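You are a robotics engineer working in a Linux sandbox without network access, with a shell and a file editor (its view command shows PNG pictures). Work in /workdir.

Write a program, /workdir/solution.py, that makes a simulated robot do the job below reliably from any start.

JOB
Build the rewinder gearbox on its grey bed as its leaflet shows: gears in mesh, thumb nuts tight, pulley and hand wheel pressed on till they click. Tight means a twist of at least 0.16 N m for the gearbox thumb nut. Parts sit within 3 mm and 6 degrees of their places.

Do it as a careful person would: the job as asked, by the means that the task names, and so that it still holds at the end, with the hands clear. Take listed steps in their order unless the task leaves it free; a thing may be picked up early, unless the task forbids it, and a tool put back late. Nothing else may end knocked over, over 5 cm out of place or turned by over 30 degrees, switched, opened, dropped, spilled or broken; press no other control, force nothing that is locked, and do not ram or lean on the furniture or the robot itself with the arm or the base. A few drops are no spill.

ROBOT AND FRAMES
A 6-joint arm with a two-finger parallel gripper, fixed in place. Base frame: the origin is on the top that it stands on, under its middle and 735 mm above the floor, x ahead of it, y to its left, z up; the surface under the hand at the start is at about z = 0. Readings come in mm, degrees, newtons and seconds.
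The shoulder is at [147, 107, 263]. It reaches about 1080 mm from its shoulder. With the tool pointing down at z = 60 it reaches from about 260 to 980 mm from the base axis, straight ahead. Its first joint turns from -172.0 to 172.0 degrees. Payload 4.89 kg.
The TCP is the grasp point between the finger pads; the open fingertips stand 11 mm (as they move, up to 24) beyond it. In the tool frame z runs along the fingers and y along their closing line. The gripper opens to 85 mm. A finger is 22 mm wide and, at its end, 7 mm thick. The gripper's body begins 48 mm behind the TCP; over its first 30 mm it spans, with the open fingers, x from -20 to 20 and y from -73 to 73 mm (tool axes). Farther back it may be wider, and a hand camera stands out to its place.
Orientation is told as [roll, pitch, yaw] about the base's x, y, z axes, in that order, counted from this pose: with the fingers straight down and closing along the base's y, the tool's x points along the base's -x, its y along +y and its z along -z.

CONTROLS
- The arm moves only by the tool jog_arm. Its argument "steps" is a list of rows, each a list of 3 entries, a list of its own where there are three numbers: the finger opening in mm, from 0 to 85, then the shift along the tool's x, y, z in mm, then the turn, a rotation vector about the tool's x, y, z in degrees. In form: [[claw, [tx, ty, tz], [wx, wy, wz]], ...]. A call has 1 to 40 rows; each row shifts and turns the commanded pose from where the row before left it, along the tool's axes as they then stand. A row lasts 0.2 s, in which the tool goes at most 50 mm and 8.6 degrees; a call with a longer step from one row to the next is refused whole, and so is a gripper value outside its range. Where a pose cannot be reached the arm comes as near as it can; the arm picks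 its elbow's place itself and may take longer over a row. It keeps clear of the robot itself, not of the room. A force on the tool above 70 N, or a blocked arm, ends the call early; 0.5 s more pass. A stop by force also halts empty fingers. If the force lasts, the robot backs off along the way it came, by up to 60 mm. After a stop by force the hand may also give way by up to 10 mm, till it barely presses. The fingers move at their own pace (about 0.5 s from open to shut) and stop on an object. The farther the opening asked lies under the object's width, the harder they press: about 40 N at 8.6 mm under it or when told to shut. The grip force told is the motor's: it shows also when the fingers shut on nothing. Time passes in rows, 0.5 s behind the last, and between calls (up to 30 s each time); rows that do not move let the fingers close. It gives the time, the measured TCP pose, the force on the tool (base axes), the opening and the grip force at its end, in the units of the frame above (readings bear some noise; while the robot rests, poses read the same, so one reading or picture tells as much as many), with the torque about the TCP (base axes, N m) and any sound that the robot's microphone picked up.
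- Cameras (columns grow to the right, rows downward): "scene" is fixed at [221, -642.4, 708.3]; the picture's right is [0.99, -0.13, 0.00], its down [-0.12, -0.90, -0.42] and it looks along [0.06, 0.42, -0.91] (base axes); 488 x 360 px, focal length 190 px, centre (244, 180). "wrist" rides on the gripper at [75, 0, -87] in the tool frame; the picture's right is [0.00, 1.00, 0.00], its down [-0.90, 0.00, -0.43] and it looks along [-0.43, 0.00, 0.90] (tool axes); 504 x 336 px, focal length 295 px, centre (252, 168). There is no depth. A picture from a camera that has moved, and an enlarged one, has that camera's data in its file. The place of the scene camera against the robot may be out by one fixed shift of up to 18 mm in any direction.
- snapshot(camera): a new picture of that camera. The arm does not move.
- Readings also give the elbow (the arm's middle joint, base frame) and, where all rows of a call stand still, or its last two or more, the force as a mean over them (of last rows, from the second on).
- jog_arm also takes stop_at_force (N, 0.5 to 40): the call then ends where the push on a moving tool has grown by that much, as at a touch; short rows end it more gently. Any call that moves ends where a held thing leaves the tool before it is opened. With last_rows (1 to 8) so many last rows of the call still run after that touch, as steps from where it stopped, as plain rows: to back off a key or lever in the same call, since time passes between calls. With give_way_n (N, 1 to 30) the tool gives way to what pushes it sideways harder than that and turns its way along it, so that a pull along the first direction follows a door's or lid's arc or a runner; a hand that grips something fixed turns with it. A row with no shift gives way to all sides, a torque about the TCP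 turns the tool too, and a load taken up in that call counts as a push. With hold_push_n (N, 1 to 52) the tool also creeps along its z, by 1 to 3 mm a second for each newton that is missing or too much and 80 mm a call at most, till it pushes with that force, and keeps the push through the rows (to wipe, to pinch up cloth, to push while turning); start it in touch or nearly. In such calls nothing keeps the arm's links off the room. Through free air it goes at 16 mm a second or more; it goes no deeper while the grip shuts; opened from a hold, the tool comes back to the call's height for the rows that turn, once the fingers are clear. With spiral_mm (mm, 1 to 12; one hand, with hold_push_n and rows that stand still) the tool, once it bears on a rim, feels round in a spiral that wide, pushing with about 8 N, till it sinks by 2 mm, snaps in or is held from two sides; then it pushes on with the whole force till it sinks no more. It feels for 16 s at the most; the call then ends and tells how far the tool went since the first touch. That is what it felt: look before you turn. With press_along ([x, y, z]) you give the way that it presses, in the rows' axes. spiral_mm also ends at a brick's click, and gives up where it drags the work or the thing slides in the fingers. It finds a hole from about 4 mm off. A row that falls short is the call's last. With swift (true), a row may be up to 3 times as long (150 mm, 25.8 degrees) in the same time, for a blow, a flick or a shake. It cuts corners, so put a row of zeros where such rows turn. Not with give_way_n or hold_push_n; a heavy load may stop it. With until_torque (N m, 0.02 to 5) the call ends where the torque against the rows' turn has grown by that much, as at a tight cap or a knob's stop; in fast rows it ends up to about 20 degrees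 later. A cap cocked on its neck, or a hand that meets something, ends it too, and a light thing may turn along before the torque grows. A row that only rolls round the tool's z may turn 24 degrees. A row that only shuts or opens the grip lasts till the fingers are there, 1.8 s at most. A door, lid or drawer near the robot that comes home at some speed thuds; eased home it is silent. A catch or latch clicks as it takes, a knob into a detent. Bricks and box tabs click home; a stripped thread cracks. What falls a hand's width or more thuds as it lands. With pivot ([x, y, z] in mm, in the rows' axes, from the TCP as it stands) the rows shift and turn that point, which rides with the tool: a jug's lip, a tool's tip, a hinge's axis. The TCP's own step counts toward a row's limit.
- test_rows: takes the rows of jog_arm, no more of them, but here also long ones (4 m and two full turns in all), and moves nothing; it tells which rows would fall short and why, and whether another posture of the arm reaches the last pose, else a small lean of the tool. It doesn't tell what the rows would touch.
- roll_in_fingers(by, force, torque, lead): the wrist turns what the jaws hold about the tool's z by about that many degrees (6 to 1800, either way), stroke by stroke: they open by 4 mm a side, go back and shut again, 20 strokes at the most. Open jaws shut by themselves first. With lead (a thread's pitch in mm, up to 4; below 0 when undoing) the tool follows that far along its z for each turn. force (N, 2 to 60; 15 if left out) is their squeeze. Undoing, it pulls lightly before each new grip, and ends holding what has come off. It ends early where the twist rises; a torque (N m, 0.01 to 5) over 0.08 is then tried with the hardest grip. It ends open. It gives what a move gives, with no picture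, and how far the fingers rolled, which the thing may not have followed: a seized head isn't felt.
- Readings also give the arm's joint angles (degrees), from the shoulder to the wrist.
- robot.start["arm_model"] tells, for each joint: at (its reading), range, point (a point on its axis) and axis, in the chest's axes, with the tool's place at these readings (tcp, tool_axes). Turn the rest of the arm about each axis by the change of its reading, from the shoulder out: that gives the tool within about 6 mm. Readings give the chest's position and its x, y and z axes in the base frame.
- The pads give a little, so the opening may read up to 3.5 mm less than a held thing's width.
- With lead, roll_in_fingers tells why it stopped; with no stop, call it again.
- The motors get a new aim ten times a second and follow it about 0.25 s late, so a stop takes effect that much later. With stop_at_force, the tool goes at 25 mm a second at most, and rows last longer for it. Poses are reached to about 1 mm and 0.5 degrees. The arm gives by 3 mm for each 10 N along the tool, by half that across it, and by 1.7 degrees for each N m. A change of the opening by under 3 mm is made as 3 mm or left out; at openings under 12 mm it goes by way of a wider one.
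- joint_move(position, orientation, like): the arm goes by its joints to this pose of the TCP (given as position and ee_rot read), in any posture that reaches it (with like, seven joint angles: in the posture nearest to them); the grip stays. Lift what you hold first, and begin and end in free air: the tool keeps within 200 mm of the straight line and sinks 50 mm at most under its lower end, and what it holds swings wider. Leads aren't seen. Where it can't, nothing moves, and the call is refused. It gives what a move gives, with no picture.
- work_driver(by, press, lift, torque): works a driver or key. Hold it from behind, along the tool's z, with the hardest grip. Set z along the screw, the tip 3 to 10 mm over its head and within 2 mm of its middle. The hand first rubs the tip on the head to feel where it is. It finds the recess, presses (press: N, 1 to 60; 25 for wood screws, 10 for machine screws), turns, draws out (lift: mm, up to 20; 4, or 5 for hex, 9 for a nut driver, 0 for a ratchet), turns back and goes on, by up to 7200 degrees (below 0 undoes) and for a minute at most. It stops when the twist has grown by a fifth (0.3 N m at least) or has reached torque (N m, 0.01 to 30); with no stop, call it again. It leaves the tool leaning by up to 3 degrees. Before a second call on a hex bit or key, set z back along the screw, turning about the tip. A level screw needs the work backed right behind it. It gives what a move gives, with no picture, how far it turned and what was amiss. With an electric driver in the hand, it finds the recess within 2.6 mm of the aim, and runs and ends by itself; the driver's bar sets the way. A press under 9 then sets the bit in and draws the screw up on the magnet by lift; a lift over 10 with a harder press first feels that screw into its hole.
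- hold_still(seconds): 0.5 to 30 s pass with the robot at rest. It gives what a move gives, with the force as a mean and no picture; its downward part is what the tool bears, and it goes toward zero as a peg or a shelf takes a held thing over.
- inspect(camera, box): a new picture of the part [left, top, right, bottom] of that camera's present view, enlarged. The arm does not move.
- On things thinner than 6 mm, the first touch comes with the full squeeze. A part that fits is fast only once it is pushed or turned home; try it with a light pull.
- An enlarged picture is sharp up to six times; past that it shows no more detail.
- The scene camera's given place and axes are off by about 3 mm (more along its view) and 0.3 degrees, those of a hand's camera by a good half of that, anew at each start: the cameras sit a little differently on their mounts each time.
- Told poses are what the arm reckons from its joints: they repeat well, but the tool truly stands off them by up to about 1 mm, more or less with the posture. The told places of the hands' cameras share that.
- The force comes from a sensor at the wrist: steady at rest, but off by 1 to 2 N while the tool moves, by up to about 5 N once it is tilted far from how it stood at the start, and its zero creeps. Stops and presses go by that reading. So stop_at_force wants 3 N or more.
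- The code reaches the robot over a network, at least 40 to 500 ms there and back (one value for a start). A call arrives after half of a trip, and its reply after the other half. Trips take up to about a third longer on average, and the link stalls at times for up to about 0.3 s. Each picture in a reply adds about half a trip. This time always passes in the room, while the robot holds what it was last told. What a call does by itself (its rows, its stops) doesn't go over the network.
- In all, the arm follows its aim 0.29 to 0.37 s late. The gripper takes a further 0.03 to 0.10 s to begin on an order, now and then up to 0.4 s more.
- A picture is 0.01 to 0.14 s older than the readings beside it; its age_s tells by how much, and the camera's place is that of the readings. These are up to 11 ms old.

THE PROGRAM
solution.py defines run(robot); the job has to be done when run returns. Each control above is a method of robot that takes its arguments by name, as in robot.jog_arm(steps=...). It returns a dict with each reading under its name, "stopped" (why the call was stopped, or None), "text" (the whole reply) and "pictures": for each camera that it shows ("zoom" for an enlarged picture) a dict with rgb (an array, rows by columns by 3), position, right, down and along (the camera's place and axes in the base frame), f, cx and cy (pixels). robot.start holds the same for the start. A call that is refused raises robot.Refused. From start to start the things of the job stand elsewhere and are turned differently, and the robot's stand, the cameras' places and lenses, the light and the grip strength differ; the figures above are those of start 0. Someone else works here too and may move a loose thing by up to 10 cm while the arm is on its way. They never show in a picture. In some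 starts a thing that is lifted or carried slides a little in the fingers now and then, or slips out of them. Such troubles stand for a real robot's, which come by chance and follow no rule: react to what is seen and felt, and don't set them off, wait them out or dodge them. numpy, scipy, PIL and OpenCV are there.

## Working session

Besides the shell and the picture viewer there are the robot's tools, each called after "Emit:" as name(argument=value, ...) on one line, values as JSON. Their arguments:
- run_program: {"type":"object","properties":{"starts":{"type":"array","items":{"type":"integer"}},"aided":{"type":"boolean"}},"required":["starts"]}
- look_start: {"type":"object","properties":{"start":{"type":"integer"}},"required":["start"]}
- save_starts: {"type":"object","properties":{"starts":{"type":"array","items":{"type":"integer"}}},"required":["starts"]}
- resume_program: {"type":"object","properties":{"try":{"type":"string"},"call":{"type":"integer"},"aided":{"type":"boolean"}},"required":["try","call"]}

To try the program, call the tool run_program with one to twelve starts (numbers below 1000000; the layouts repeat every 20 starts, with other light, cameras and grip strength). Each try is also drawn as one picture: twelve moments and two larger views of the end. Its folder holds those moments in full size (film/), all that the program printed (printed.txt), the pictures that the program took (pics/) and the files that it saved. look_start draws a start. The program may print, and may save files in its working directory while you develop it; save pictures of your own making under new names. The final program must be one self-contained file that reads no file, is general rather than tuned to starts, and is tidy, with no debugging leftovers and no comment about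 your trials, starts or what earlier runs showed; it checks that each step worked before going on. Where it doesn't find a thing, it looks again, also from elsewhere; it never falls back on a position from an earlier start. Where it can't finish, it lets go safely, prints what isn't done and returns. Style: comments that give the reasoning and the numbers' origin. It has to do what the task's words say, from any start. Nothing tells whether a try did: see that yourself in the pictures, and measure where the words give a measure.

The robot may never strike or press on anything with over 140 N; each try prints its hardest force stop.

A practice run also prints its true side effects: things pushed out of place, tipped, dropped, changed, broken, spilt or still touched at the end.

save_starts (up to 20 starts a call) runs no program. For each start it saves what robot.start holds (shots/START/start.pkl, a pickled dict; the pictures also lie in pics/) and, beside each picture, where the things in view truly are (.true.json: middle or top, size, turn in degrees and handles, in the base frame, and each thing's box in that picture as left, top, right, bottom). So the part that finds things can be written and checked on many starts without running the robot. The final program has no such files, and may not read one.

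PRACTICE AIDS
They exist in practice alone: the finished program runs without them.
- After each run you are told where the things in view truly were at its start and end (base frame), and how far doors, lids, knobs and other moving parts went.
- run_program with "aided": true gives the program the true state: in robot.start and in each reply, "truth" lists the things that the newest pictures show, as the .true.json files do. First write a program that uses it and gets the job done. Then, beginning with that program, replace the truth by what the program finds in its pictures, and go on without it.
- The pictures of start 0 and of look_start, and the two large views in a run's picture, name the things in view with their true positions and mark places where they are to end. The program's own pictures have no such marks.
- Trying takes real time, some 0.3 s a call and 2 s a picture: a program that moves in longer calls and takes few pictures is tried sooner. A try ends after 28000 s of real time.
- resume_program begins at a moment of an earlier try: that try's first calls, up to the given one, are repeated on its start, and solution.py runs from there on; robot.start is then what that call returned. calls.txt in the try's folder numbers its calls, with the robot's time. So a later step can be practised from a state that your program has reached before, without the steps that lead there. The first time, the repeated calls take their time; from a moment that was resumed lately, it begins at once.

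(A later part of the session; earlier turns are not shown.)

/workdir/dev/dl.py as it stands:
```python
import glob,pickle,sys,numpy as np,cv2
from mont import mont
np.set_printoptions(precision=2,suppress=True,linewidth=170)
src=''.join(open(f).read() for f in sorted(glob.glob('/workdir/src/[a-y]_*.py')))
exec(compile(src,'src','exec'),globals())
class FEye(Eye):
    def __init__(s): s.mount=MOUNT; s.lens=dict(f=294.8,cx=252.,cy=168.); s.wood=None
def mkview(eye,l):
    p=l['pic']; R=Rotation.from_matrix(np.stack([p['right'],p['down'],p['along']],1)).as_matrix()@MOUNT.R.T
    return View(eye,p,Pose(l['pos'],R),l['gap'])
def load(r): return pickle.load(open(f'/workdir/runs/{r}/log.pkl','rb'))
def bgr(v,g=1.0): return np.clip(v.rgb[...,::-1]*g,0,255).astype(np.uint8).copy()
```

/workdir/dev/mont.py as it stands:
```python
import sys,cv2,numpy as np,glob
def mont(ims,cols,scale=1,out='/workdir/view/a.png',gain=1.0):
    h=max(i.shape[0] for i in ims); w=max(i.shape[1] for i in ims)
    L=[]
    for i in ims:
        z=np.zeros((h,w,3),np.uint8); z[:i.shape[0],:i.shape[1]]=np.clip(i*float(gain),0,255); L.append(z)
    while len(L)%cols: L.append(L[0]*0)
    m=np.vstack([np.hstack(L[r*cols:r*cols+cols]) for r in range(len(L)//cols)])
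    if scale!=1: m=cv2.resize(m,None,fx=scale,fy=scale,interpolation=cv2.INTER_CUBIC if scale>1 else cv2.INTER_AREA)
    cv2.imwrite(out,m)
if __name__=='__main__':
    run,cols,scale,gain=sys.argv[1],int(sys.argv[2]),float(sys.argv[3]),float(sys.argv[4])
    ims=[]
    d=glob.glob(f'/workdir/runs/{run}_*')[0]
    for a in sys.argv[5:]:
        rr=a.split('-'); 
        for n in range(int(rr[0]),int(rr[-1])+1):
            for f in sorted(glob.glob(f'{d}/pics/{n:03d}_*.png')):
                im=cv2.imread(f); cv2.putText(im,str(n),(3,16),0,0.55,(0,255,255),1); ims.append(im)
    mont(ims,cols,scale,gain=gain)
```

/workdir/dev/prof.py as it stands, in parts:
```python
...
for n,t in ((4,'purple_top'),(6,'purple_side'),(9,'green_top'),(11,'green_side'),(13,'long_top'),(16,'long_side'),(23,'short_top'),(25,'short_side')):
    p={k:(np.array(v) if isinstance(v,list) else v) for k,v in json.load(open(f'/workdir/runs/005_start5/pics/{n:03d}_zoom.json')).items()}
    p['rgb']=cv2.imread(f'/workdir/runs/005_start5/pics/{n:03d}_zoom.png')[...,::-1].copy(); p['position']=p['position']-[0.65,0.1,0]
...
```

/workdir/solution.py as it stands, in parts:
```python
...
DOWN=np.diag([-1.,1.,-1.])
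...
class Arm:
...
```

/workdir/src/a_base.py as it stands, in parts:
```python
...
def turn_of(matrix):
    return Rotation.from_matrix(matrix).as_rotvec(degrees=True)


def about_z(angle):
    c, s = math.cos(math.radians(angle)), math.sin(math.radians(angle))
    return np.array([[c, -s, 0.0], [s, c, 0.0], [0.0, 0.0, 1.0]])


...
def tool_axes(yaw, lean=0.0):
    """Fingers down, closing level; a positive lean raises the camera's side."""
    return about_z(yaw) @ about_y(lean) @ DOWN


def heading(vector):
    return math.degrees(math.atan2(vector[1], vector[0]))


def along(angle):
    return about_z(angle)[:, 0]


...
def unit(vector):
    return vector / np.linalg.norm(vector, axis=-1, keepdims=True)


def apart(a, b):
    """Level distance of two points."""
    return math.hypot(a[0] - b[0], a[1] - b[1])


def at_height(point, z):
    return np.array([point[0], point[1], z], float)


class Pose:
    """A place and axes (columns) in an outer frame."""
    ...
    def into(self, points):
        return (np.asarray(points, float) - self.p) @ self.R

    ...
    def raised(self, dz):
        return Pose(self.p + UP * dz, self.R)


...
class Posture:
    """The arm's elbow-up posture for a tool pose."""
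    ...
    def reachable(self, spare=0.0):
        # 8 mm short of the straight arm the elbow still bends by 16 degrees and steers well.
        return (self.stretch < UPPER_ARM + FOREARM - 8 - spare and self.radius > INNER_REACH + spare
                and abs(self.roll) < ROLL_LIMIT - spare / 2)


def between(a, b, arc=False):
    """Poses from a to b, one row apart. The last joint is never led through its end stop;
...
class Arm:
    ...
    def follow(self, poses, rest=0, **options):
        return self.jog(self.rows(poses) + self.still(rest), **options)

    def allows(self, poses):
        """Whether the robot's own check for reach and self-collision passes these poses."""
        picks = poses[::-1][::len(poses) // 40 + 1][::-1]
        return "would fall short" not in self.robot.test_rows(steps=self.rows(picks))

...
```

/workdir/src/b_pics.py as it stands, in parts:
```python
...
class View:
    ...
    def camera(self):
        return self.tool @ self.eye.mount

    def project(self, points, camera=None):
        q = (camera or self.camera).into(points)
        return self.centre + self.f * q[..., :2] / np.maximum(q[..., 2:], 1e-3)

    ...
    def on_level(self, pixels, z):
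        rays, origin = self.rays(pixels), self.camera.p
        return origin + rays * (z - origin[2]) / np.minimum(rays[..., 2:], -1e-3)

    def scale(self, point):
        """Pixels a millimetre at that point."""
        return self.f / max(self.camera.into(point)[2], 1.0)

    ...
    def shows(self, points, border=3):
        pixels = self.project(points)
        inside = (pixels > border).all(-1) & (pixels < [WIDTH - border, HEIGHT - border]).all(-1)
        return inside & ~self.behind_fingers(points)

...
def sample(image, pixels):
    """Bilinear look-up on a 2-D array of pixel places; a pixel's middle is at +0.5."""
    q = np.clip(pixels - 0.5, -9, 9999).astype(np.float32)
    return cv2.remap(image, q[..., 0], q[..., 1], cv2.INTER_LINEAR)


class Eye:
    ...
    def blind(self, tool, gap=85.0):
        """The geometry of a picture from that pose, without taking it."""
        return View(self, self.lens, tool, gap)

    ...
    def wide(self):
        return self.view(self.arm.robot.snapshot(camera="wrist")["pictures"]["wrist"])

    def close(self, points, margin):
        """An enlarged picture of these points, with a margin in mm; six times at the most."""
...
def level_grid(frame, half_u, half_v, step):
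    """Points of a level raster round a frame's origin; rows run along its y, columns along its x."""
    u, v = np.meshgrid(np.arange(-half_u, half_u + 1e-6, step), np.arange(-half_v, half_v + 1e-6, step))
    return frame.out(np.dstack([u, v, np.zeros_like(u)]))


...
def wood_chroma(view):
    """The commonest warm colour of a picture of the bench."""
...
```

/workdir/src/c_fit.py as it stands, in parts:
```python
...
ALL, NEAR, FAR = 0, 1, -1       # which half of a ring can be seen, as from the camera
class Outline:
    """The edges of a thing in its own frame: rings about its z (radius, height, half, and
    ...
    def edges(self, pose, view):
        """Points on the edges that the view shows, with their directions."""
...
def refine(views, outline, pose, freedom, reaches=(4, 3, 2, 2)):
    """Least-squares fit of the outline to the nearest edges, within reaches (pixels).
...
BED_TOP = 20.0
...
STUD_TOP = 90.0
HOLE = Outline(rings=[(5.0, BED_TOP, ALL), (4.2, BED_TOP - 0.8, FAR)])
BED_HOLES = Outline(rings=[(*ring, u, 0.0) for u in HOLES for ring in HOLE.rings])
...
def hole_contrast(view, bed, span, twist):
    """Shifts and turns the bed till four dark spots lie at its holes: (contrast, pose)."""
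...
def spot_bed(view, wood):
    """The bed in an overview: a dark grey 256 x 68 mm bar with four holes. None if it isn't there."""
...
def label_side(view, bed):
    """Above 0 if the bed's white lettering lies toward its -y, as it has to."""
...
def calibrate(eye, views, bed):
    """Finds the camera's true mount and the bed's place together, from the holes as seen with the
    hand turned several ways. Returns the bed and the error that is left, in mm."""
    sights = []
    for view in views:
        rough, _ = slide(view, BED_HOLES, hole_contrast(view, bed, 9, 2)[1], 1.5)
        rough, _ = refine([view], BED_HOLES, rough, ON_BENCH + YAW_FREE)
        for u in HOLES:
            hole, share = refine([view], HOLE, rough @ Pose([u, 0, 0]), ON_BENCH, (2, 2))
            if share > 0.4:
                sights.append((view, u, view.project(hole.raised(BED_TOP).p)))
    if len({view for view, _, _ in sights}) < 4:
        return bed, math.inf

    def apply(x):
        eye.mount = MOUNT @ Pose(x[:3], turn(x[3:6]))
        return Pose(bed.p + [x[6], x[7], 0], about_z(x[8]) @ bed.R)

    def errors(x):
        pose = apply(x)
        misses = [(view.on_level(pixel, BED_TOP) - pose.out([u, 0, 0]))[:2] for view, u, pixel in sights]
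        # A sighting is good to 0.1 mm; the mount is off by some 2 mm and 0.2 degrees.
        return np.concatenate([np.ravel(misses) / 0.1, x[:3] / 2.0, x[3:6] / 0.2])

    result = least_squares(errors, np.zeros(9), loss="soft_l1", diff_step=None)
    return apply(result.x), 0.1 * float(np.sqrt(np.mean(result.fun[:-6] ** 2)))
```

View /workdir/runs/007_start5/film.png

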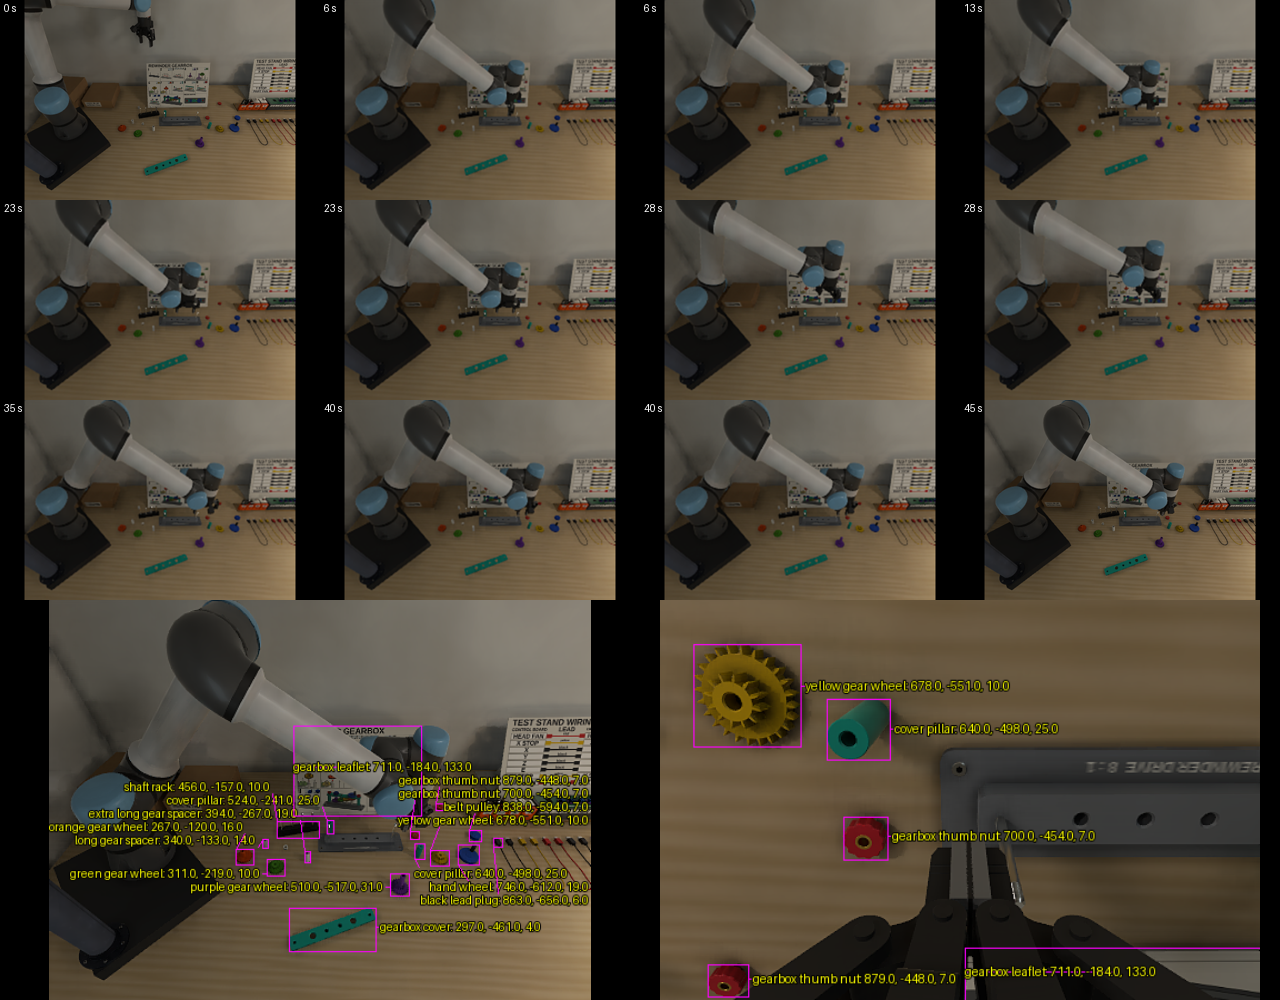

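```bash
cd /workdir && python3 - <<'E'
import sys; sys.path.insert(0,'dev')
from dl import *
for r in ('006_start5','007_start5'):
    L=load(r)
    print(r,[(i,l['tag']) for i,l in enumerate(L)])
import json
print(json.dumps(json.load(open(glob.glob('shots/0/pics/*scene.true.json')[0])))[:1500])
E
cat runs/008_start0/printed.txt | head -30
```

```text
006_start5 [(0, 'cover_top'), (1, 'cover_side'), (2, 'pillar_top'), (3, 'pillar_side'), (4, 'yellow_top'), (5, 'yellow_side'), (6, 'nut_top'), (7, 'nut_side'), (8, 'wheel_top'), (9, 'wheel_side'), (10, 'pulley_top'), (11, 'pulley_side'), (12, 'orange_top'), (13, 'bed')]
007_start5 [(0, 'bed'), (1, 'holes'), (2, 'bed'), (3, 'holes'), (4, 'bed'), (5, 'holes'), (6, 'bed'), (7, 'holes'), (8, 'bed'), (9, 'holes'), (10, 'bed'), (11, 'holes'), (12, 'stud'), (13, 'studtop'), (14, 'stud'), (15, 'studtop'), (16, 'fingers'), (17, 'fingers'), (18, 'fingers'), (19, 'fingers')]
{"time_s": 0.0, "things": [{"name": "purple gear wheel", "centre": [677.0, -606.0, 31.0], "size": [51.0, 51.0, 62.0], "yaw": 49.0, "tilt": 0, "foot_top_z": [0.0, 62.0], "box": [359, 229, 379, 244]}, {"name": "green gear wheel", "centre": [337.0, -111.0, 10.0], "size": [51.0, 51.0, 19.0], "yaw": -48.0, "tilt": 0, "foot_top_z": [0.0, 19.0], "box": [248, 132, 259, 141]}, {"name": "yellow gear wheel", "centre": [763.0, -530.0, 10.0], "size": [51.0, 51.0, 19.0], "yaw": 40.0, "tilt": 0, "foot_top_z": [0.0, 19.0], "box": [373, 206, 388, 220]}, {"name": "steel shaft", "centre": [504.0, -245.0, 40.0], "size": [8.0, 8.0, 72.0], "yaw": -17.0, "tilt": 0, "foot_top_z": [4.0, 76.0]}, {"name": "orange gear wheel", "centre": [384.0, -25.0, 16.0], "size": [51.0, 51.0, 32.0], "yaw": -109.0, "tilt": 0, "foot_top_z": [0.0, 32.0], "box": [255, 116, 266, 126]}, {"name": "cover pillar",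 "centre": [683.0, -460.0, 25.0], "size": [18.0, 18.0, 49.0], "yaw": -88.0, "tilt": 0, "foot_top_z": [0.0, 49.0], "box": [351, 192, 362, 201]}, {"name": "cover pillar", "centre": [540.0, -615.0, 25.0], "size": [18.0, 18.0, 49.0], "yaw": 13.0, "tilt": 0, "foot_top_z": [0.0, 49.0], "box": [328, 240, 339, 247]}, {"name": "gearbox cover", "centre": [409.0, -528.0, 4.0], "size": [224.0, 32.0, 8.0], "yaw": -70.0, "tilt": 0, "foot_top_z": [0.0, 8.0], "box": [271, 198, 310, 255]}, {"name": "gearbox thumb nut", "centre": [478.0, -443.0, 7.0], "size": [25.0, 25.0, 14.0], "yaw": 23.0, "tilt": 0, "foot_top_z": [0.0, 14.0], "box"
move 1 [ 588.4 -253.   400. ] err [ 0.3 -0.1  0.3] [-0.1  0.  -0. ] F [-0.1, -0.3, 0.1] gap 85.0 
move 2 [ 300.  -415.7  400. ] err [ 0.27 -0.23  0.1 ] [-0.09 -0.05 -0.  ] F [-0.5, -0.3, 0.6] gap 85.0 
move 4 [ 438.3 -295.5  400. ] err [ 0.73 -0.61  0.1 ] [-0.31  0.25 -0.2 ] F [-0.2, -0.4, 0.2] gap 85.0 
move 8 [ 521.4 -132.3  400. ] err [ 0.68  0.07 -0.2 ] [-0.19  0.06 -0.1 ] F [-1.2, -0.3, 0.6] gap 85.0 
move 10 [ 627.4 -443.2  380. ] err [0.3  0.43 0.4 ] [ 0.08 -0.06 -0.  ] F [0.0, -0.2, 0.3] gap 85.0 
```

```bash
cd /workdir && python3 - <<'E'
import sys; sys.path.insert(0,'dev')
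from dl import *
L=load('007_start5'); eye=FEye()
views=[mkview(eye,l) for l in L if l['tag']=='holes']
bed=Pose([558.2,-339.5,0],about_z(-44.88))
bed,rms=calibrate(eye,views,bed); print(bed.p,heading(bed.R[:,0]),eye.mount.p,rms)
ims=[]
for v in views:
    print(v.f,v.scale(bed.p),v.camera.p-bed.p)
    for u in (-54,18):
        g=level_grid(bed@Pose([u,0,20]),8,8,0.08)
        im=sample(v.rgb,v.project(g))[::-1,:,::-1]*2
        im=np.clip(im,0,255).astype(np.uint8).copy()
        for r in (4.2,5.0):
            for a in range(0,360,15):
                cv2.circle(im,(int(round(100+r/0.08*math.cos(math.radians(a)))),int(round(100+r/0.08*math.sin(math.radians(a))))),0,(0,255,255),-1)
        ims.append(im)
mont(ims,6,1)
E
```

```text
[ 558.28 -339.4     0.  ] -44.99574072986202 [ 75.69  -2.16 -85.73] 0.21818831096805097
514.2 2.690044510864063 [-20.44  30.06 194.62]
596.8 2.690081626573522 [-70.52  79.91 195.1 ]
536.5 2.6299287376585747 [-31.67 -61.96 194.49]
672.4 2.665433981515327 [ -81.39 -111.03  214.69]
514.2 2.52565715699463 [ 58.87  33.98 194.19]
762.1 2.7173693423084337 [-54.9   -8.69 284.4 ]
```

View /workdir/view/a.png

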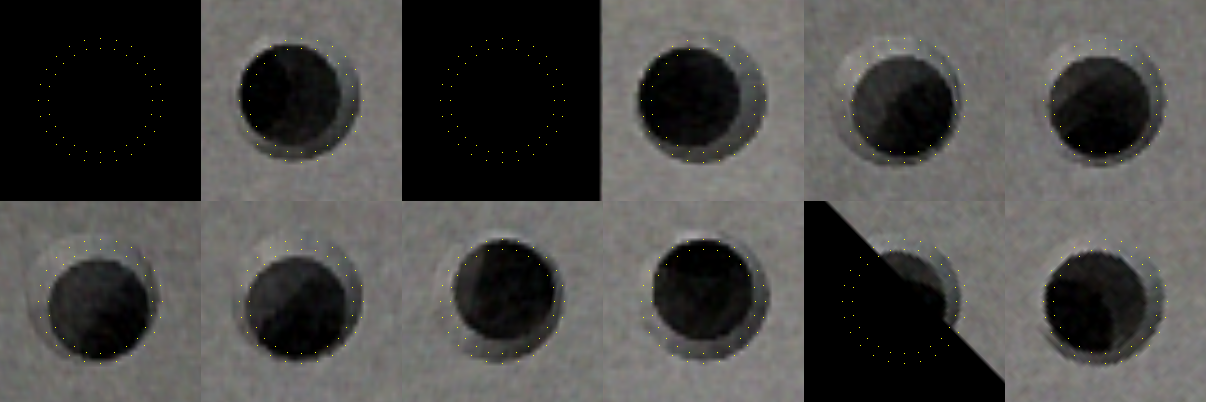

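```bash
cd /workdir && cat > /tmp/t.py <<'E'
import sys; sys.path.insert(0,'dev')
import dl
from dl import *
L=load('007_start5')
for r,z in ((4.0,19),(4.1,19),(4.2,19),(4.3,19),(4.1,18),(4.1,20)):
    eye=FEye()
    views=[mkview(eye,l) for l in L if l['tag']=='holes']
    bed=Pose([558.2,-339.5,0],about_z(-44.88))
    dl.BED_TOP=z
    dl.HOLE=Outline(rings=[(r,z,ALL)]); dl.BED_HOLES=Outline(rings=[(r,z,ALL,u,0.) for u in HOLES])
    bed,rms=calibrate(eye,views,bed); print(r,z,bed.p,heading(bed.R[:,0]),eye.mount.p,turn_of(MOUNT.R.T@eye.mount.R),rms)
E
python3 /tmp/t.py
```

```text
4.0 19 [ 558.16 -339.09    0.  ] -44.837652911109174 [ 75.01  -2.53 -85.45] [ 0.19 -0.12 -0.05] 0.06455970878670335
4.1 19 [ 558.16 -339.13    0.  ] -44.842080851616515 [ 74.99  -2.5  -85.41] [ 0.18 -0.13 -0.05] 0.06460256305595367
4.2 19 [ 558.16 -339.18    0.  ] -44.89315577666044 [ 74.88  -2.58 -85.6 ] [ 0.23 -0.11 -0.02] 0.14519780563393536
4.3 19 [ 558.13 -339.27    0.  ] -44.9160229575501 [ 74.96  -2.62 -85.61] [ 0.23 -0.08  0.03] 0.19118555183714459
4.1 18 [ 558.15 -339.14    0.  ] -44.83967410639581 [ 74.87  -2.61 -84.68] [ 0.25 -0.1  -0.04] 0.17420995209335324
4.1 20 [ 558.16 -339.14    0.  ] -44.82955843892139 [ 75.01  -2.51 -86.41] [ 0.18 -0.12 -0.06] 0.06877213903472436
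```

```bash
cd /workdir && python3 - <<'E'
import re
s=open('src/c_fit.py').read()
s=s.replace("HOLE = Outline(rings=[(5.0, BED_TOP, ALL), (4.2, BED_TOP - 0.8, FAR)])","BORE_TOP = BED_TOP - 1.0     # under the faint chamfer begins the dark bore, the edge that shows best\nHOLE = Outline(rings=[(4.05, BORE_TOP, ALL)])")
s=s.replace("view.project(hole.raised(BED_TOP).p)","view.project(hole.raised(BORE_TOP).p)").replace("view.on_level(pixel, BED_TOP)","view.on_level(pixel, BORE_TOP)")
open('src/c_fit.py','w').write(s)
import sys; sys.path.insert(0,'dev')
from dl import *
L=load('006_start5'); eye=FEye()
ims=[bgr(mkview(eye,l),1.5) for l in L[:13]]
L=load('005_start5'); print([l['tag'] for l in L])
ims+=[bgr(mkview(eye,l),1.5) for l in L]
print(len(ims))
mont(ims[:30],6,0.55)
E
```

```text
Traceback (most recent call last):
  File "<stdin>", line 10, in <module>
  File "/workdir/dev/dl.py", line 11, in load
    def load(r): return pickle.load(open(f'/workdir/runs/{r}/log.pkl','rb'))
                                    ~~~~^^^^^^^^^^^^^^^^^^^^^^^^^^^^^^^^^^^
FileNotFoundError: [Errno 2] No such file or directory: '/workdir/runs/005_start5/log.pkl'
```

View /workdir/view/a.png

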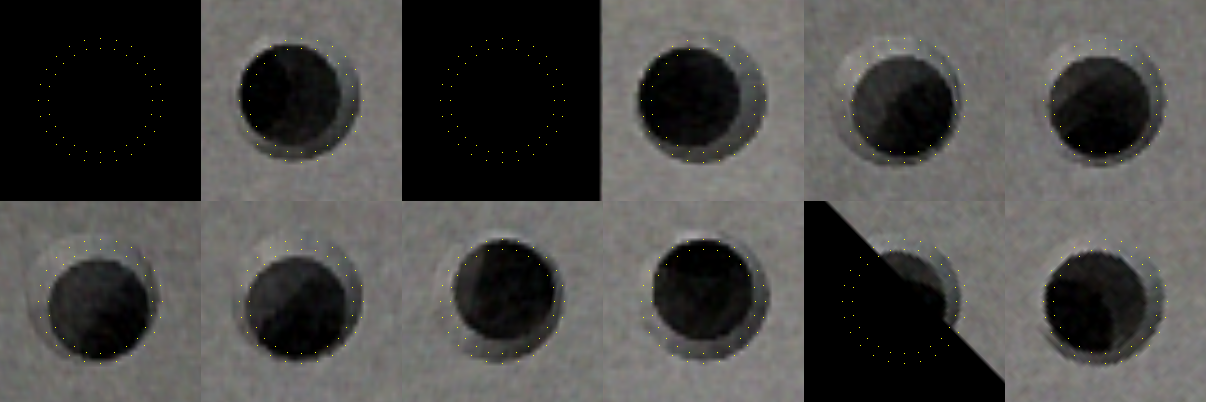

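```bash
cd /workdir && ls runs/005_start5/pics | grep png | tr '\n' ' ' && python3 - <<'E'
import sys; sys.path.insert(0,'dev')
from dl import *
L=load('006_start5'); eye=FEye()
ims=[bgr(mkview(eye,l),1.5) for l in L[:13]]
ims+=[np.clip(cv2.imread(f)*1.5,0,255).astype(np.uint8) for f in sorted(glob.glob('runs/005_start5/pics/*zoom.png'))]
print(len(ims))
mont(ims[:30],6,0.5)
E
```

```text
000_scene.png 000_wrist.png 004_zoom.png 006_zoom.png 009_zoom.png 011_zoom.png 013_zoom.png 016_zoom.png 018_zoom.png 020_zoom.png 023_zoom.png 025_zoom.png 028_zoom.png 030_zoom.png 032_zoom.png 034_zoom.png 037_zoom.png 039_zoom.png 041_zoom.png 043_zoom.png 31
```

View /workdir/view/a.png

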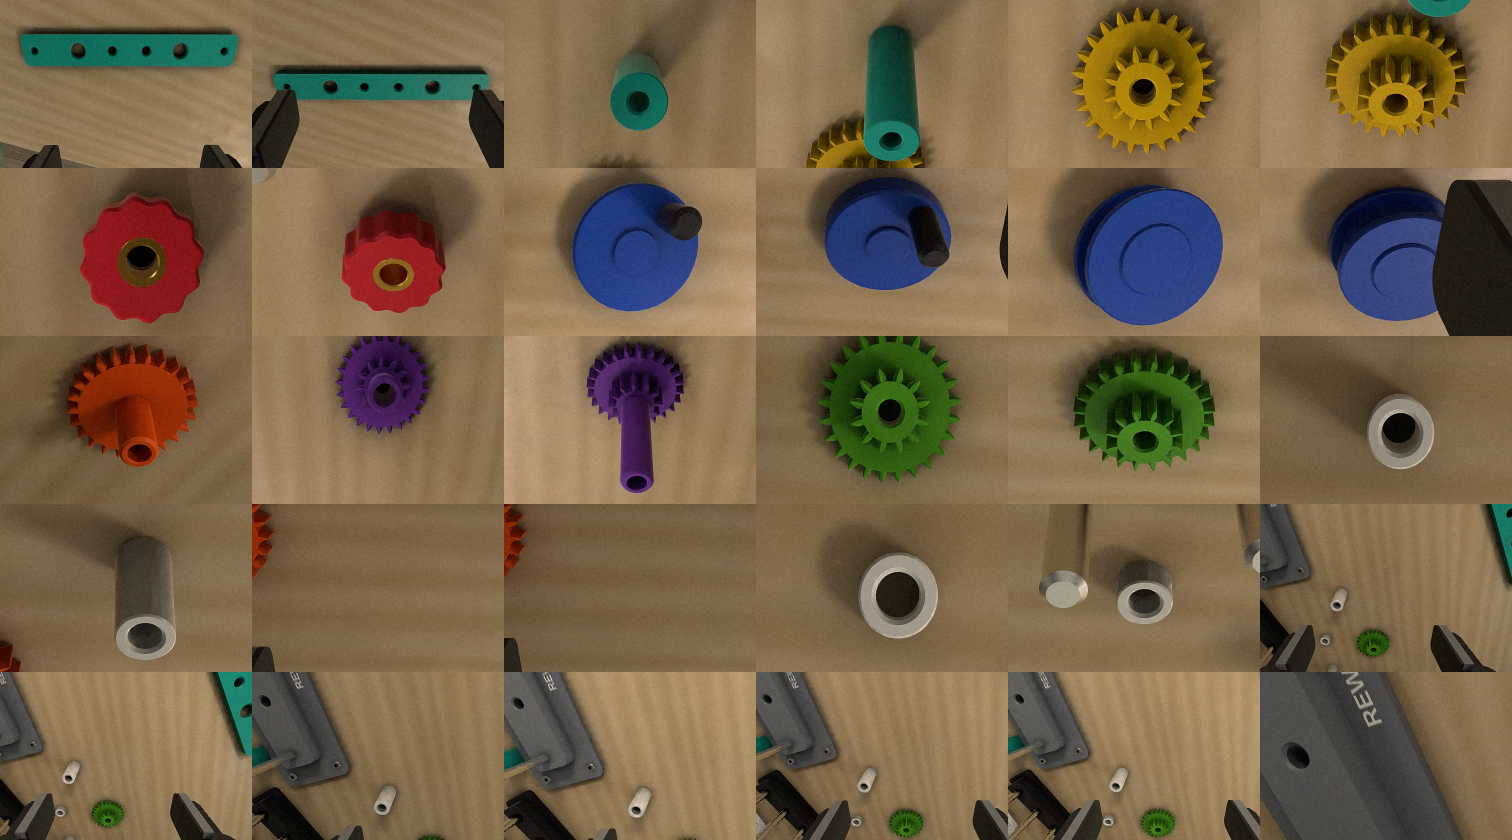

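```bash
cd /workdir && cat > dev/build.py <<'E'
import glob,sys
src=''.join(open(f).read() for f in sorted(glob.glob('/workdir/src/[a-y]_*.py')))
for a in sys.argv[1:]:
    src+='\n\n'+open(f'/workdir/dev/{a}.py').read()
open('/workdir/solution.py','w').write(src)
compile(src,'solution.py','exec'); print(len(src.splitlines()),'lines')
E
cat > dev/rec.py <<'E'
# ---- dev recorder
import pickle, sys, time, traceback
np.set_printoptions(precision=2, suppress=True, linewidth=170)
LOGF = open('dev.txt', 'w')
def log(*a):
    print(*a, file=LOGF, flush=True)
class Rec:
    def __init__(s, robot):
        s.r = robot; s.start = robot.start; s.Refused = robot.Refused; s.n = 0; s.last = robot.start; s.pics = []; s.tag = ''; s.truth = {}
        s.seen = [robot.start.get('truth')]
    def __getattr__(s, name):
        f = getattr(s.r, name)
        def call(**k):
            r = f(**k); s.n += 1
            if 'position' in r:
                s.last = r
                o = {a: b for a, b in k.items() if a != 'steps'}
                log(f"  #{s.n} {name} {len(k.get('steps', []))}r {o or ''} t={r['clock']:.0f} p={r['position']} rot={r['ee_rot']} F={r['contact_force']} T={r['wrist_torque']} gap={r['finger_gap']}/{r['finger_force']}", r['stopped'] or '',
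                    *[f'{a}={r[a]}' for a in r if a not in ('stopped', 'text', 'clock', 'position', 'ee_rot', 'contact_force', 'wrist_torque', 'finger_gap', 'finger_force', 'joint angles', 'elbow', 'chest position', 'chest axes', 'pictures', 'truth')])
            for cam, p in (r.get('pictures') or {}).items():
                q = dict(p); q['rgb'] = cv2.imencode('.png', np.asarray(p['rgb'], np.uint8))[1]
                s.pics.append(dict(n=s.n, tag=s.tag, pic=q, pos=s.last['position'], gap=s.last['finger_gap'], truth=r.get('truth'), cam=cam))
                if r.get('truth'): s.seen.append(r['truth'])
                log(f'  #{s.n} {name} {s.tag}')
            return r
        return call
    def save(s, **extra):
        pickle.dump(dict(pics=s.pics, truth0=s.start.get('truth'), **extra), open('log.pkl', 'wb'))
E
cat > dev/z_survey.py <<'E'
def run(robot):
    robot = Rec(robot)
    arm = Arm(robot); eye = Eye(arm)
    def go(pose, arc=False):
        why = arm.follow(between(arm.pose, pose, arc), rest=1)
        if why or np.linalg.norm(arm.pose.p - pose.p) > 3: log('SHORT', why, arm.pose.p, pose.p)
    extra = {}
    try:
        go(Pose(at_height(arm.pose.p, 400), arm.pose.R))
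        first = heading(arm.pose.p - SHOULDER)
        robot.tag = 'over'
        for azimuth in sorted((-60, -30, 0, 30, 60), key=lambda a: abs(a - first)):
            go(Pose(at_height(SHOULDER + 400 * along(azimuth), 400), tool_axes(azimuth, -5)), True)
            view = eye.wide()
            wood = wood_chroma(view)
            bed = None if wood is None else spot_bed(view, wood)
            if bed is not None: break
        eye.wood = wood
        log('bed', bed.p, heading(bed.R[:, 0]), wood)
        swing = Posture(Pose(bed.p, DOWN)).swing
        views = []
        robot.tag = 'cal'
        for roll, z, lean in ((0, 200, 0), (-70, 130, 0), (-140, 130, 0), (-70, 150, 22), (0, 130, 0), (70, 130, 0), (140, 130, 0), (70, 190, 0)):
            R = tool_axes(swing - roll, lean)
            cam = R @ MOUNT.p
            sight = R @ np.array([-math.sin(math.radians(17)), 0, math.cos(math.radians(17))])
            p = at_height(bed.p, BED_TOP) - sight * (z + cam[2] - BED_TOP) / -sight[2] - cam
            go(Pose(p, R))
            views.append(eye.close(bed.out([[u, 0, BED_TOP] for u in (-54, 54)]), 32))
            if len(views) == 1:
                c, bed = hole_contrast(views[0], bed, 12, 4); log('contrast', c, bed.p, heading(bed.R[:, 0]))
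        bed, rms = calibrate(eye, views, bed)
        sides = [label_side(v, bed) for v in views]
        if np.median(sides) < 0: bed = Pose(bed.p, about_z(180) @ bed.R)
        print('bed', bed.p, round(heading(bed.R[:, 0]), 2), 'rms', round(rms, 3), 'mount', eye.mount.p, turn_of(MOUNT.R.T @ eye.mount.R), np.array(sides))
        extra = dict(bed=(bed.p, bed.R), mount=(eye.mount.p, eye.mount.R), wood=wood)
        robot.tag = 'survey'
        go(Pose(at_height(arm.pose.p, 310), arm.pose.R))
        cells = level_grid(bed @ Pose([0, -110, 0]), 560, 400, 40).reshape(-1, 3)
        r = np.hypot(*(cells - SHOULDER)[:, :2].T)
        cells = cells[(r > 150) & (r < 1020)]
        options = []
        for radius in (280, 400, 520, 640, 760):
            for azimuth in np.arange(-110, 111, 4000 / radius):
                pose = Pose(at_height(SHOULDER + radius * along(azimuth), 310), tool_axes(azimuth, 22))
                po = Posture(pose)
                if po.reachable(10) and max(bed.into(k)[1] for k in (pose.p, po.wrist, po.forearm_end)) < 220:
                    v = eye.blind(pose)
                    options.append((pose, v.shows(cells, 15) & (unit(v.camera.p - cells)[:, 2] > 0.78)))
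        need = np.full(len(cells), 2); chosen = []
        while options:
            gains = [(need[k[1]] ** 2).sum() for k in options]
            if max(gains) < 6: break
            pose, seen = options.pop(int(np.argmax(gains)))
            chosen.append(pose); need[seen] = np.maximum(need[seen] - 1, 0)
            options = [k for k in options if apart(k[0].p, pose.p) > 100]
        print(len(chosen), 'views', np.bincount(need))
        while chosen:
            pose = chosen.pop(int(np.argmin([apart(k.p, arm.pose.p) for k in chosen])))
            way = between(arm.pose, pose, True)
            if not arm.allows(way):
                log('not allowed', pose.p); continue
            go(pose, True)
            eye.wide()
    except Exception:
        traceback.print_exc(file=sys.stdout)
    robot.save(**extra)
E
python3 dev/build.py rec z_survey
```

```text
668 lines
```

Emit:
run_program(starts=[5,0], aided=true)

```text
start 5: the program ran to its end; ended at 66 s after 53 calls; force stops 0; side effects: none; picture: runs/009_start5/film.png
truly, at the start (base frame, mm): purple gear wheel middle [510.0, -517.0, 31.0], turned -162.0 degrees; green gear wheel middle [311.0, -219.0, 10.0], turned -60.0 degrees; long gear spacer middle [340.0, -133.0, 14.0], turned -26.0 degrees; yellow gear wheel middle [678.0, -551.0, 10.0], turned 117.0 degrees; extra long gear spacer middle [394.0, -267.0, 19.0], turned -45.0 degrees; orange gear wheel middle [267.0, -120.0, 16.0], turned 31.0 degrees; cover pillar middle [640.0, -498.0, 25.0], turned -40.0 degrees; cover pillar middle [524.0, -241.0, 25.0], turned 66.0 degrees; gearbox cover middle [297.0, -461.0, 4.0], turned -26.0 degrees; gearbox thumb nut middle [700.0, -454.0, 7.0], turned 53.0 degrees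; gearbox thumb nut middle [879.0, -448.0, 7.0], turned -88.0 degrees; belt pulley middle [838.0, -594.0, 7.0], turned 106.0 degrees; hand wheel middle [746.0, -612.0, 19.0], turned 2.0 degrees; gearbox leaflet middle [711.0, -184.0, 133.0], turned -45.0 degrees
truly, at the end (base frame, mm): steel shaft middle [414.0, -129.0, 40.0], turned -33.0 degrees; short gear spacer middle [378.0, -185.0, 4.0], turned -69.0 degrees; purple gear wheel middle [510.0, -517.0, 31.0], turned -162.0 degrees; steel shaft middle [442.0, -148.0, 40.0], turned -33.0 degrees; medium gear spacer middle [448.0, -63.0, 9.0], turned -70.0 degrees; green gear wheel middle [311.0, -219.0, 10.0], turned -60.0 degrees; steel shaft middle [471.0, -166.0, 40.0], turned -33.0 degrees; long gear spacer middle [340.0, -133.0, 14.0], turned -26.0 degrees; yellow gear wheel middle [678.0, -551.0, 10.0], turned 117.0 degrees; steel shaft middle [499.0, -185.0, 40.0], turned -33.0 degrees; extra long gear spacer middle [394.0, -267.0, 19.0], turned -45.0 degrees; orange gear wheel middle [267.0, -120.0, 16.0], turned 31.0 degrees; cover pillar middle [640.0, -498.0, 25.0], turned -40.0 degrees; cover pillar middle [524.0, -241.0, 25.0], turned 66.0 degrees; gearbox cover middle [297.0, -461.0, 4.0], turned -26.0 degrees; gearbox thumb nut middle [700.0, -454.0, 7.0], turned 53.0 degrees
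bed [ 558.17 -339.19    0.  ] -44.96 rms 0.228 mount [ 75.12  -2.36 -85.58] [ 0.15 -0.12  0.08] [-0.07 -0.11 -0.08 -0.11 -0.07 -0.07 -0.08 -0.07]
13 views [384  22  88]

start 0: the program ran to its end; ended at 52 s after 46 calls; force stops 0; side effects: none; picture: runs/009_start0/film.png
truly, at the start (base frame, mm): purple gear wheel middle [677.0, -606.0, 31.0], turned 49.0 degrees; green gear wheel middle [337.0, -111.0, 10.0], turned -48.0 degrees; yellow gear wheel middle [763.0, -530.0, 10.0], turned 40.0 degrees; steel shaft middle [504.0, -245.0, 40.0], turned -17.0 degrees; orange gear wheel middle [384.0, -25.0, 16.0], turned -109.0 degrees; cover pillar middle [683.0, -460.0, 25.0], turned -88.0 degrees; cover pillar middle [540.0, -615.0, 25.0], turned 13.0 degrees; gearbox cover middle [409.0, -528.0, 4.0], turned -70.0 degrees; gearbox thumb nut middle [478.0, -443.0, 7.0], turned 23.0 degrees; gearbox thumb nut middle [875.0, -353.0, 7.0], turned -139.0 degrees; belt pulley middle [619.0, -326.0, 7.0], turned 21.0 degrees; hand wheel middle [599.0, -676.0, 19.0], turned 119.0 degrees; gearbox leaflet middle [686.0, -181.0, 133.0], turned -44.0 degrees; shaft rack middle [455.0, -230.0, 10.0], turned -17.0 degrees
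truly, at the end (base frame, mm): short gear spacer middle [401.0, -370.0, 4.0], turned -22.0 degrees; purple gear wheel middle [677.0, -606.0, 31.0], turned 49.0 degrees; steel shaft middle [439.0, -225.0, 40.0], turned -17.0 degrees; green gear wheel middle [337.0, -111.0, 10.0], turned -48.0 degrees; steel shaft middle [471.0, -235.0, 40.0], turned -17.0 degrees; yellow gear wheel middle [763.0, -530.0, 10.0], turned 40.0 degrees; steel shaft middle [504.0, -245.0, 40.0], turned -17.0 degrees; orange gear wheel middle [384.0, -25.0, 16.0], turned -109.0 degrees; cover pillar middle [683.0, -460.0, 25.0], turned -88.0 degrees; cover pillar middle [540.0, -615.0, 25.0], turned 13.0 degrees; gearbox cover middle [409.0, -528.0, 4.0], turned -70.0 degrees; gearbox thumb nut middle [478.0, -443.0, 7.0], turned 23.0 degrees; gearbox thumb nut middle [875.0, -353.0, 7.0], turned -139.0 degrees; belt pulley middle [619.0, -326.0, 7.0], turned 21.0 degrees; hand wheel middle [599.0, -676.0, 19.0], turned 119.0 degrees; gearbox leaflet middle [686.0, -181.0, 133.0], turned -44.0 degrees
bed [ 523.2  -373.91    0.  ] -45.07 rms 0.351 mount [ 74.59   0.04 -84.32] [-0.    0.1   0.04] [-0.05 -0.09 -0.06 -0.08 -0.05 -0.06 -0.06 -0.06]
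10 views [370  37  88]
```

```bash
cd /workdir && cat >> dev/dl.py <<'E'
def loadrec(r):
    d=pickle.load(open(glob.glob(f'/workdir/runs/{r}')[0]+'/log.pkl','rb'))
    eye=FEye()
    if 'mount' in d: eye.mount=Pose(*d['mount'])
    eye.wood=d.get('wood'); d['eye']=eye
    if 'bed' in d: d['bed']=Pose(*d['bed'])
    vs=[]
    for l in d['pics']:
        if l['cam']=='scene': continue
        l['pic']['rgb']=cv2.imdecode(l['pic']['rgb'],1); v=mkview(eye,l); v.tag=l['tag']; v.n=l['n']; v.truth=l['truth']; vs.append(v)
    eye.lens={k:d['pics'][0]['pic'][k] for k in ('f','cx','cy')}
    d['views']=vs
    return d
def draw(im,v,outline,pose,col=(0,255,255)):
    _,px,_=outline.edges(pose,v)
    for x,y in px:
        if 0<=x<504 and 0<=y<336: im[int(y),int(x)]=col
    return im
E
cat > /tmp/t.py <<'E'
import sys; sys.path.insert(0,'dev')
from dl import *
ims=[]
for r in ('009_start5','009_start0'):
    d=loadrec(r); bed=d['bed']
    for v in d['views']:
        if v.tag!='cal': continue
        out=[]
        for u in HOLES:
            h,s=refine([v],HOLE,bed@Pose([u,0,0]),ON_BENCH,(3,2,2))
            out.append(bed.into(h.p)[:2]-[u,0])
        print(round(heading(-v.tool.R[:,0])),v.tool.p-bed.p,np.array(out).ravel())
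    if r=='009_start5': ims+=[bgr(v,1.4) for v in d['views'] if v.tag=='survey']
mont(ims,4,0.75)
E
python3 /tmp/t.py; grep -E "SHORT|allowed" runs/009*/dev.txt; head -20 runs/009_start5/dev.txt | cut -c1-200
```

```text
-47 [ -2.37   7.09 198.5 ] [ 0.14  0.23  0.13  0.11  0.29 -0.06  0.27 -0.07]
23 [ 15.23   6.79 129.8 ] [-0.27  0.13 -0.2   0.13 -0.14  0.13 -0.1   0.09]
93 [  1.53  16.79 129.7 ] [-0.1   0.15 -0.1   0.09 -0.13  0.2  -0.25  0.27]
24 [ 54.83  22.99 150.6 ] [-0.41 -0.53 -0.36 -0.54 -0.32 -0.51 -0.27 -0.49]
-47 [ 12.03  -9.91 130.1 ] [-0.11  0.2   0.04 -0.05 -0.   -0.04  0.04 -0.13]
-117 [ -4.67 -12.01 130.1 ] [-0.13  0.05 -0.06  0.03 -0.06  0.03 -0.07  0.07]
173 [-13.07   2.59 130.  ] [ 0.15 -0.18  0.18 -0.21  0.19 -0.09  0.16 -0.12]
-117 [  4.33   4.49 190.7 ] [-0.16  0.07 -0.04  0.01 -0.04  0.02  0.03  0.03]
-52 [ -5.1    3.11 200.6 ] [-0.16 -0.03  0.19 -0.12  0.06 -0.12  0.25 -0.28]
18 [ 13.5    4.61 130.6 ] [-0.79  0.16 -0.46  0.02 -0.28 -0.14 -0.2  -0.29]
88 [ -0.3   15.51 130.1 ] [-0.72  0.31 -0.31  0.17  0.    0.11  0.02 -0.02]
18 [ 53.5   17.71 150.  ] [-1.3  -0.28 -1.06 -0.53 -0.72 -0.62 -0.65 -0.72]
-52 [  8.8  -11.09 129.9 ] [-0.16 -0.01  0.03  0.02  0.35 -0.06  0.63 -0.28]
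-122 [ -8.6  -11.59 129.8 ] [-0.83  0.43 -0.56  0.33 -0.25  0.22  0.03  0.15]
168 [-15.     3.11 129.7 ] [-0.26 -0.   -0.04  0.05  0.25 -0.13  0.35 -0.19]
-122 [  0.2    3.61 190.  ] [-0.7   0.62 -0.57  0.49 -0.31  0.39 -0.16  0.27]
runs/009_start0/dev.txt:not allowed [  -9.46 -393.92  310.  ]
runs/009_start0/dev.txt:not allowed [ -35.77 -263.11  310.  ]
runs/009_start0/dev.txt:SHORT None [ 278.4 -174.5  306.9] [ 278.91 -174.58  310.  ]
runs/009_start5/dev.txt:not allowed [  -9.46 -393.92  310.  ]
runs/009_start5/dev.txt:not allowed [ -35.77 -263.11  310.  ]
runs/009_start5/dev.txt:not allowed [129.09 271.34 310.  ]
  #1 jog_arm 2r  t=1 p=[639.2, 40.2, 399.5] rot=[0.0, 0.0, 0.0] F=[0.0, -0.5, -0.5] T=[0.07, 0.0, -0.02] gap=85.2/0.1  joints allow a turn about the tool's z of=[180.0, -160.0]
  #2 jog_arm 7r  t=4 p=[461.0, -0.3, 400.7] rot=[-0.2, -5.1, 0.1] F=[0.9, -0.7, -0.2] T=[0.09, 0.12, 0.01] gap=85.2/0.0  joints allow a turn about the tool's z of=[190.0, -150.0]
  #3 snapshot over
bed [ 561.17 -337.17    0.  ] 134.75000000000003 [ 0.19 -0.33]
  #4 jog_arm 10r  t=7 p=[555.8, -332.1, 198.5] rot=[0.1, 0.1, -47.0] F=[0.3, -0.2, 0.0] T=[0.01, 0.04, -0.01] gap=85.2/0.1  joints allow a turn about the tool's z of=[170.0, -170.0]
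  #5 inspect cal
contrast 2.0184664726257324 [ 560.17 -338.17    0.  ] 135.75
  #6 jog_arm 10r  t=10 p=[573.4, -332.4, 129.8] rot=[0.2, 0.3, 23.4] F=[-0.3, 0.2, 0.2] T=[-0.06, -0.04, 0.01] gap=85.2/0.1  joints allow a turn about the tool's z of=[240.0, -100.0]
  #7 inspect cal
  #8 jog_arm 10r  t=14 p=[559.7, -322.4, 129.7] rot=[-0.1, 0.2, 93.3] F=[0.4, -0.2, -0.2] T=[0.03, 0.05, -0.01] gap=85.2/0.1  joints allow a turn about the tool's z of=[310.0, -30.0]
  #9 inspect cal
  #10 jog_arm 13r  t=18 p=[613.0, -316.2, 150.6] rot=[0.4, 21.8, 23.5] F=[0.3, -0.8, -1.6] T=[0.07, 0.13, -0.05] gap=85.2/0.1  joints allow a turn about the tool's z of=[230.0, -110.0]
  #11 inspect cal
  #12 jog_arm 13r  t=21 p=[570.2, -349.1, 130.1] rot=[-0.1, -0.2, -46.8] F=[0.5, -0.2, -0.4] T=[0.03, 0.07, 0.0] gap=85.2/0.0  joints allow a turn about the tool's z of=[170.0, -170.0]
  #13 inspect cal
  #14 jog_arm 10r  t=25 p=[553.5, -351.2, 130.1] rot=[0.1, 0.1, -116.9] F=[-0.1, -0.1, -0.4] T=[-0.02, -0.01, 0.0] gap=85.2/0.1  joints allow a turn about the tool's z of=[100.0, -240.0]
  #15 inspect cal
  #16 jog_arm 10r  t=28 p=[545.1, -336.6, 130.0] rot=[0.1, 0.1, 173.4] F=[-0.1, -0.5, -0.1] T=[0.06, -0.03, 0.0] gap=85.2/0.0  joints allow a turn about the tool's z of=[30.0, -310.0]
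  #17 inspect cal
  #18 jog_arm 10r  t=31 p=[562.5, -334.7, 190.7] rot=[0.0, -0.1, -116.9] F=[-0.1, -0.6, -0.5] T=[0.07, -0.03, -0.01] gap=85.2/0.0  joints allow a turn about the tool's z of=[100.0, -240.0]
```

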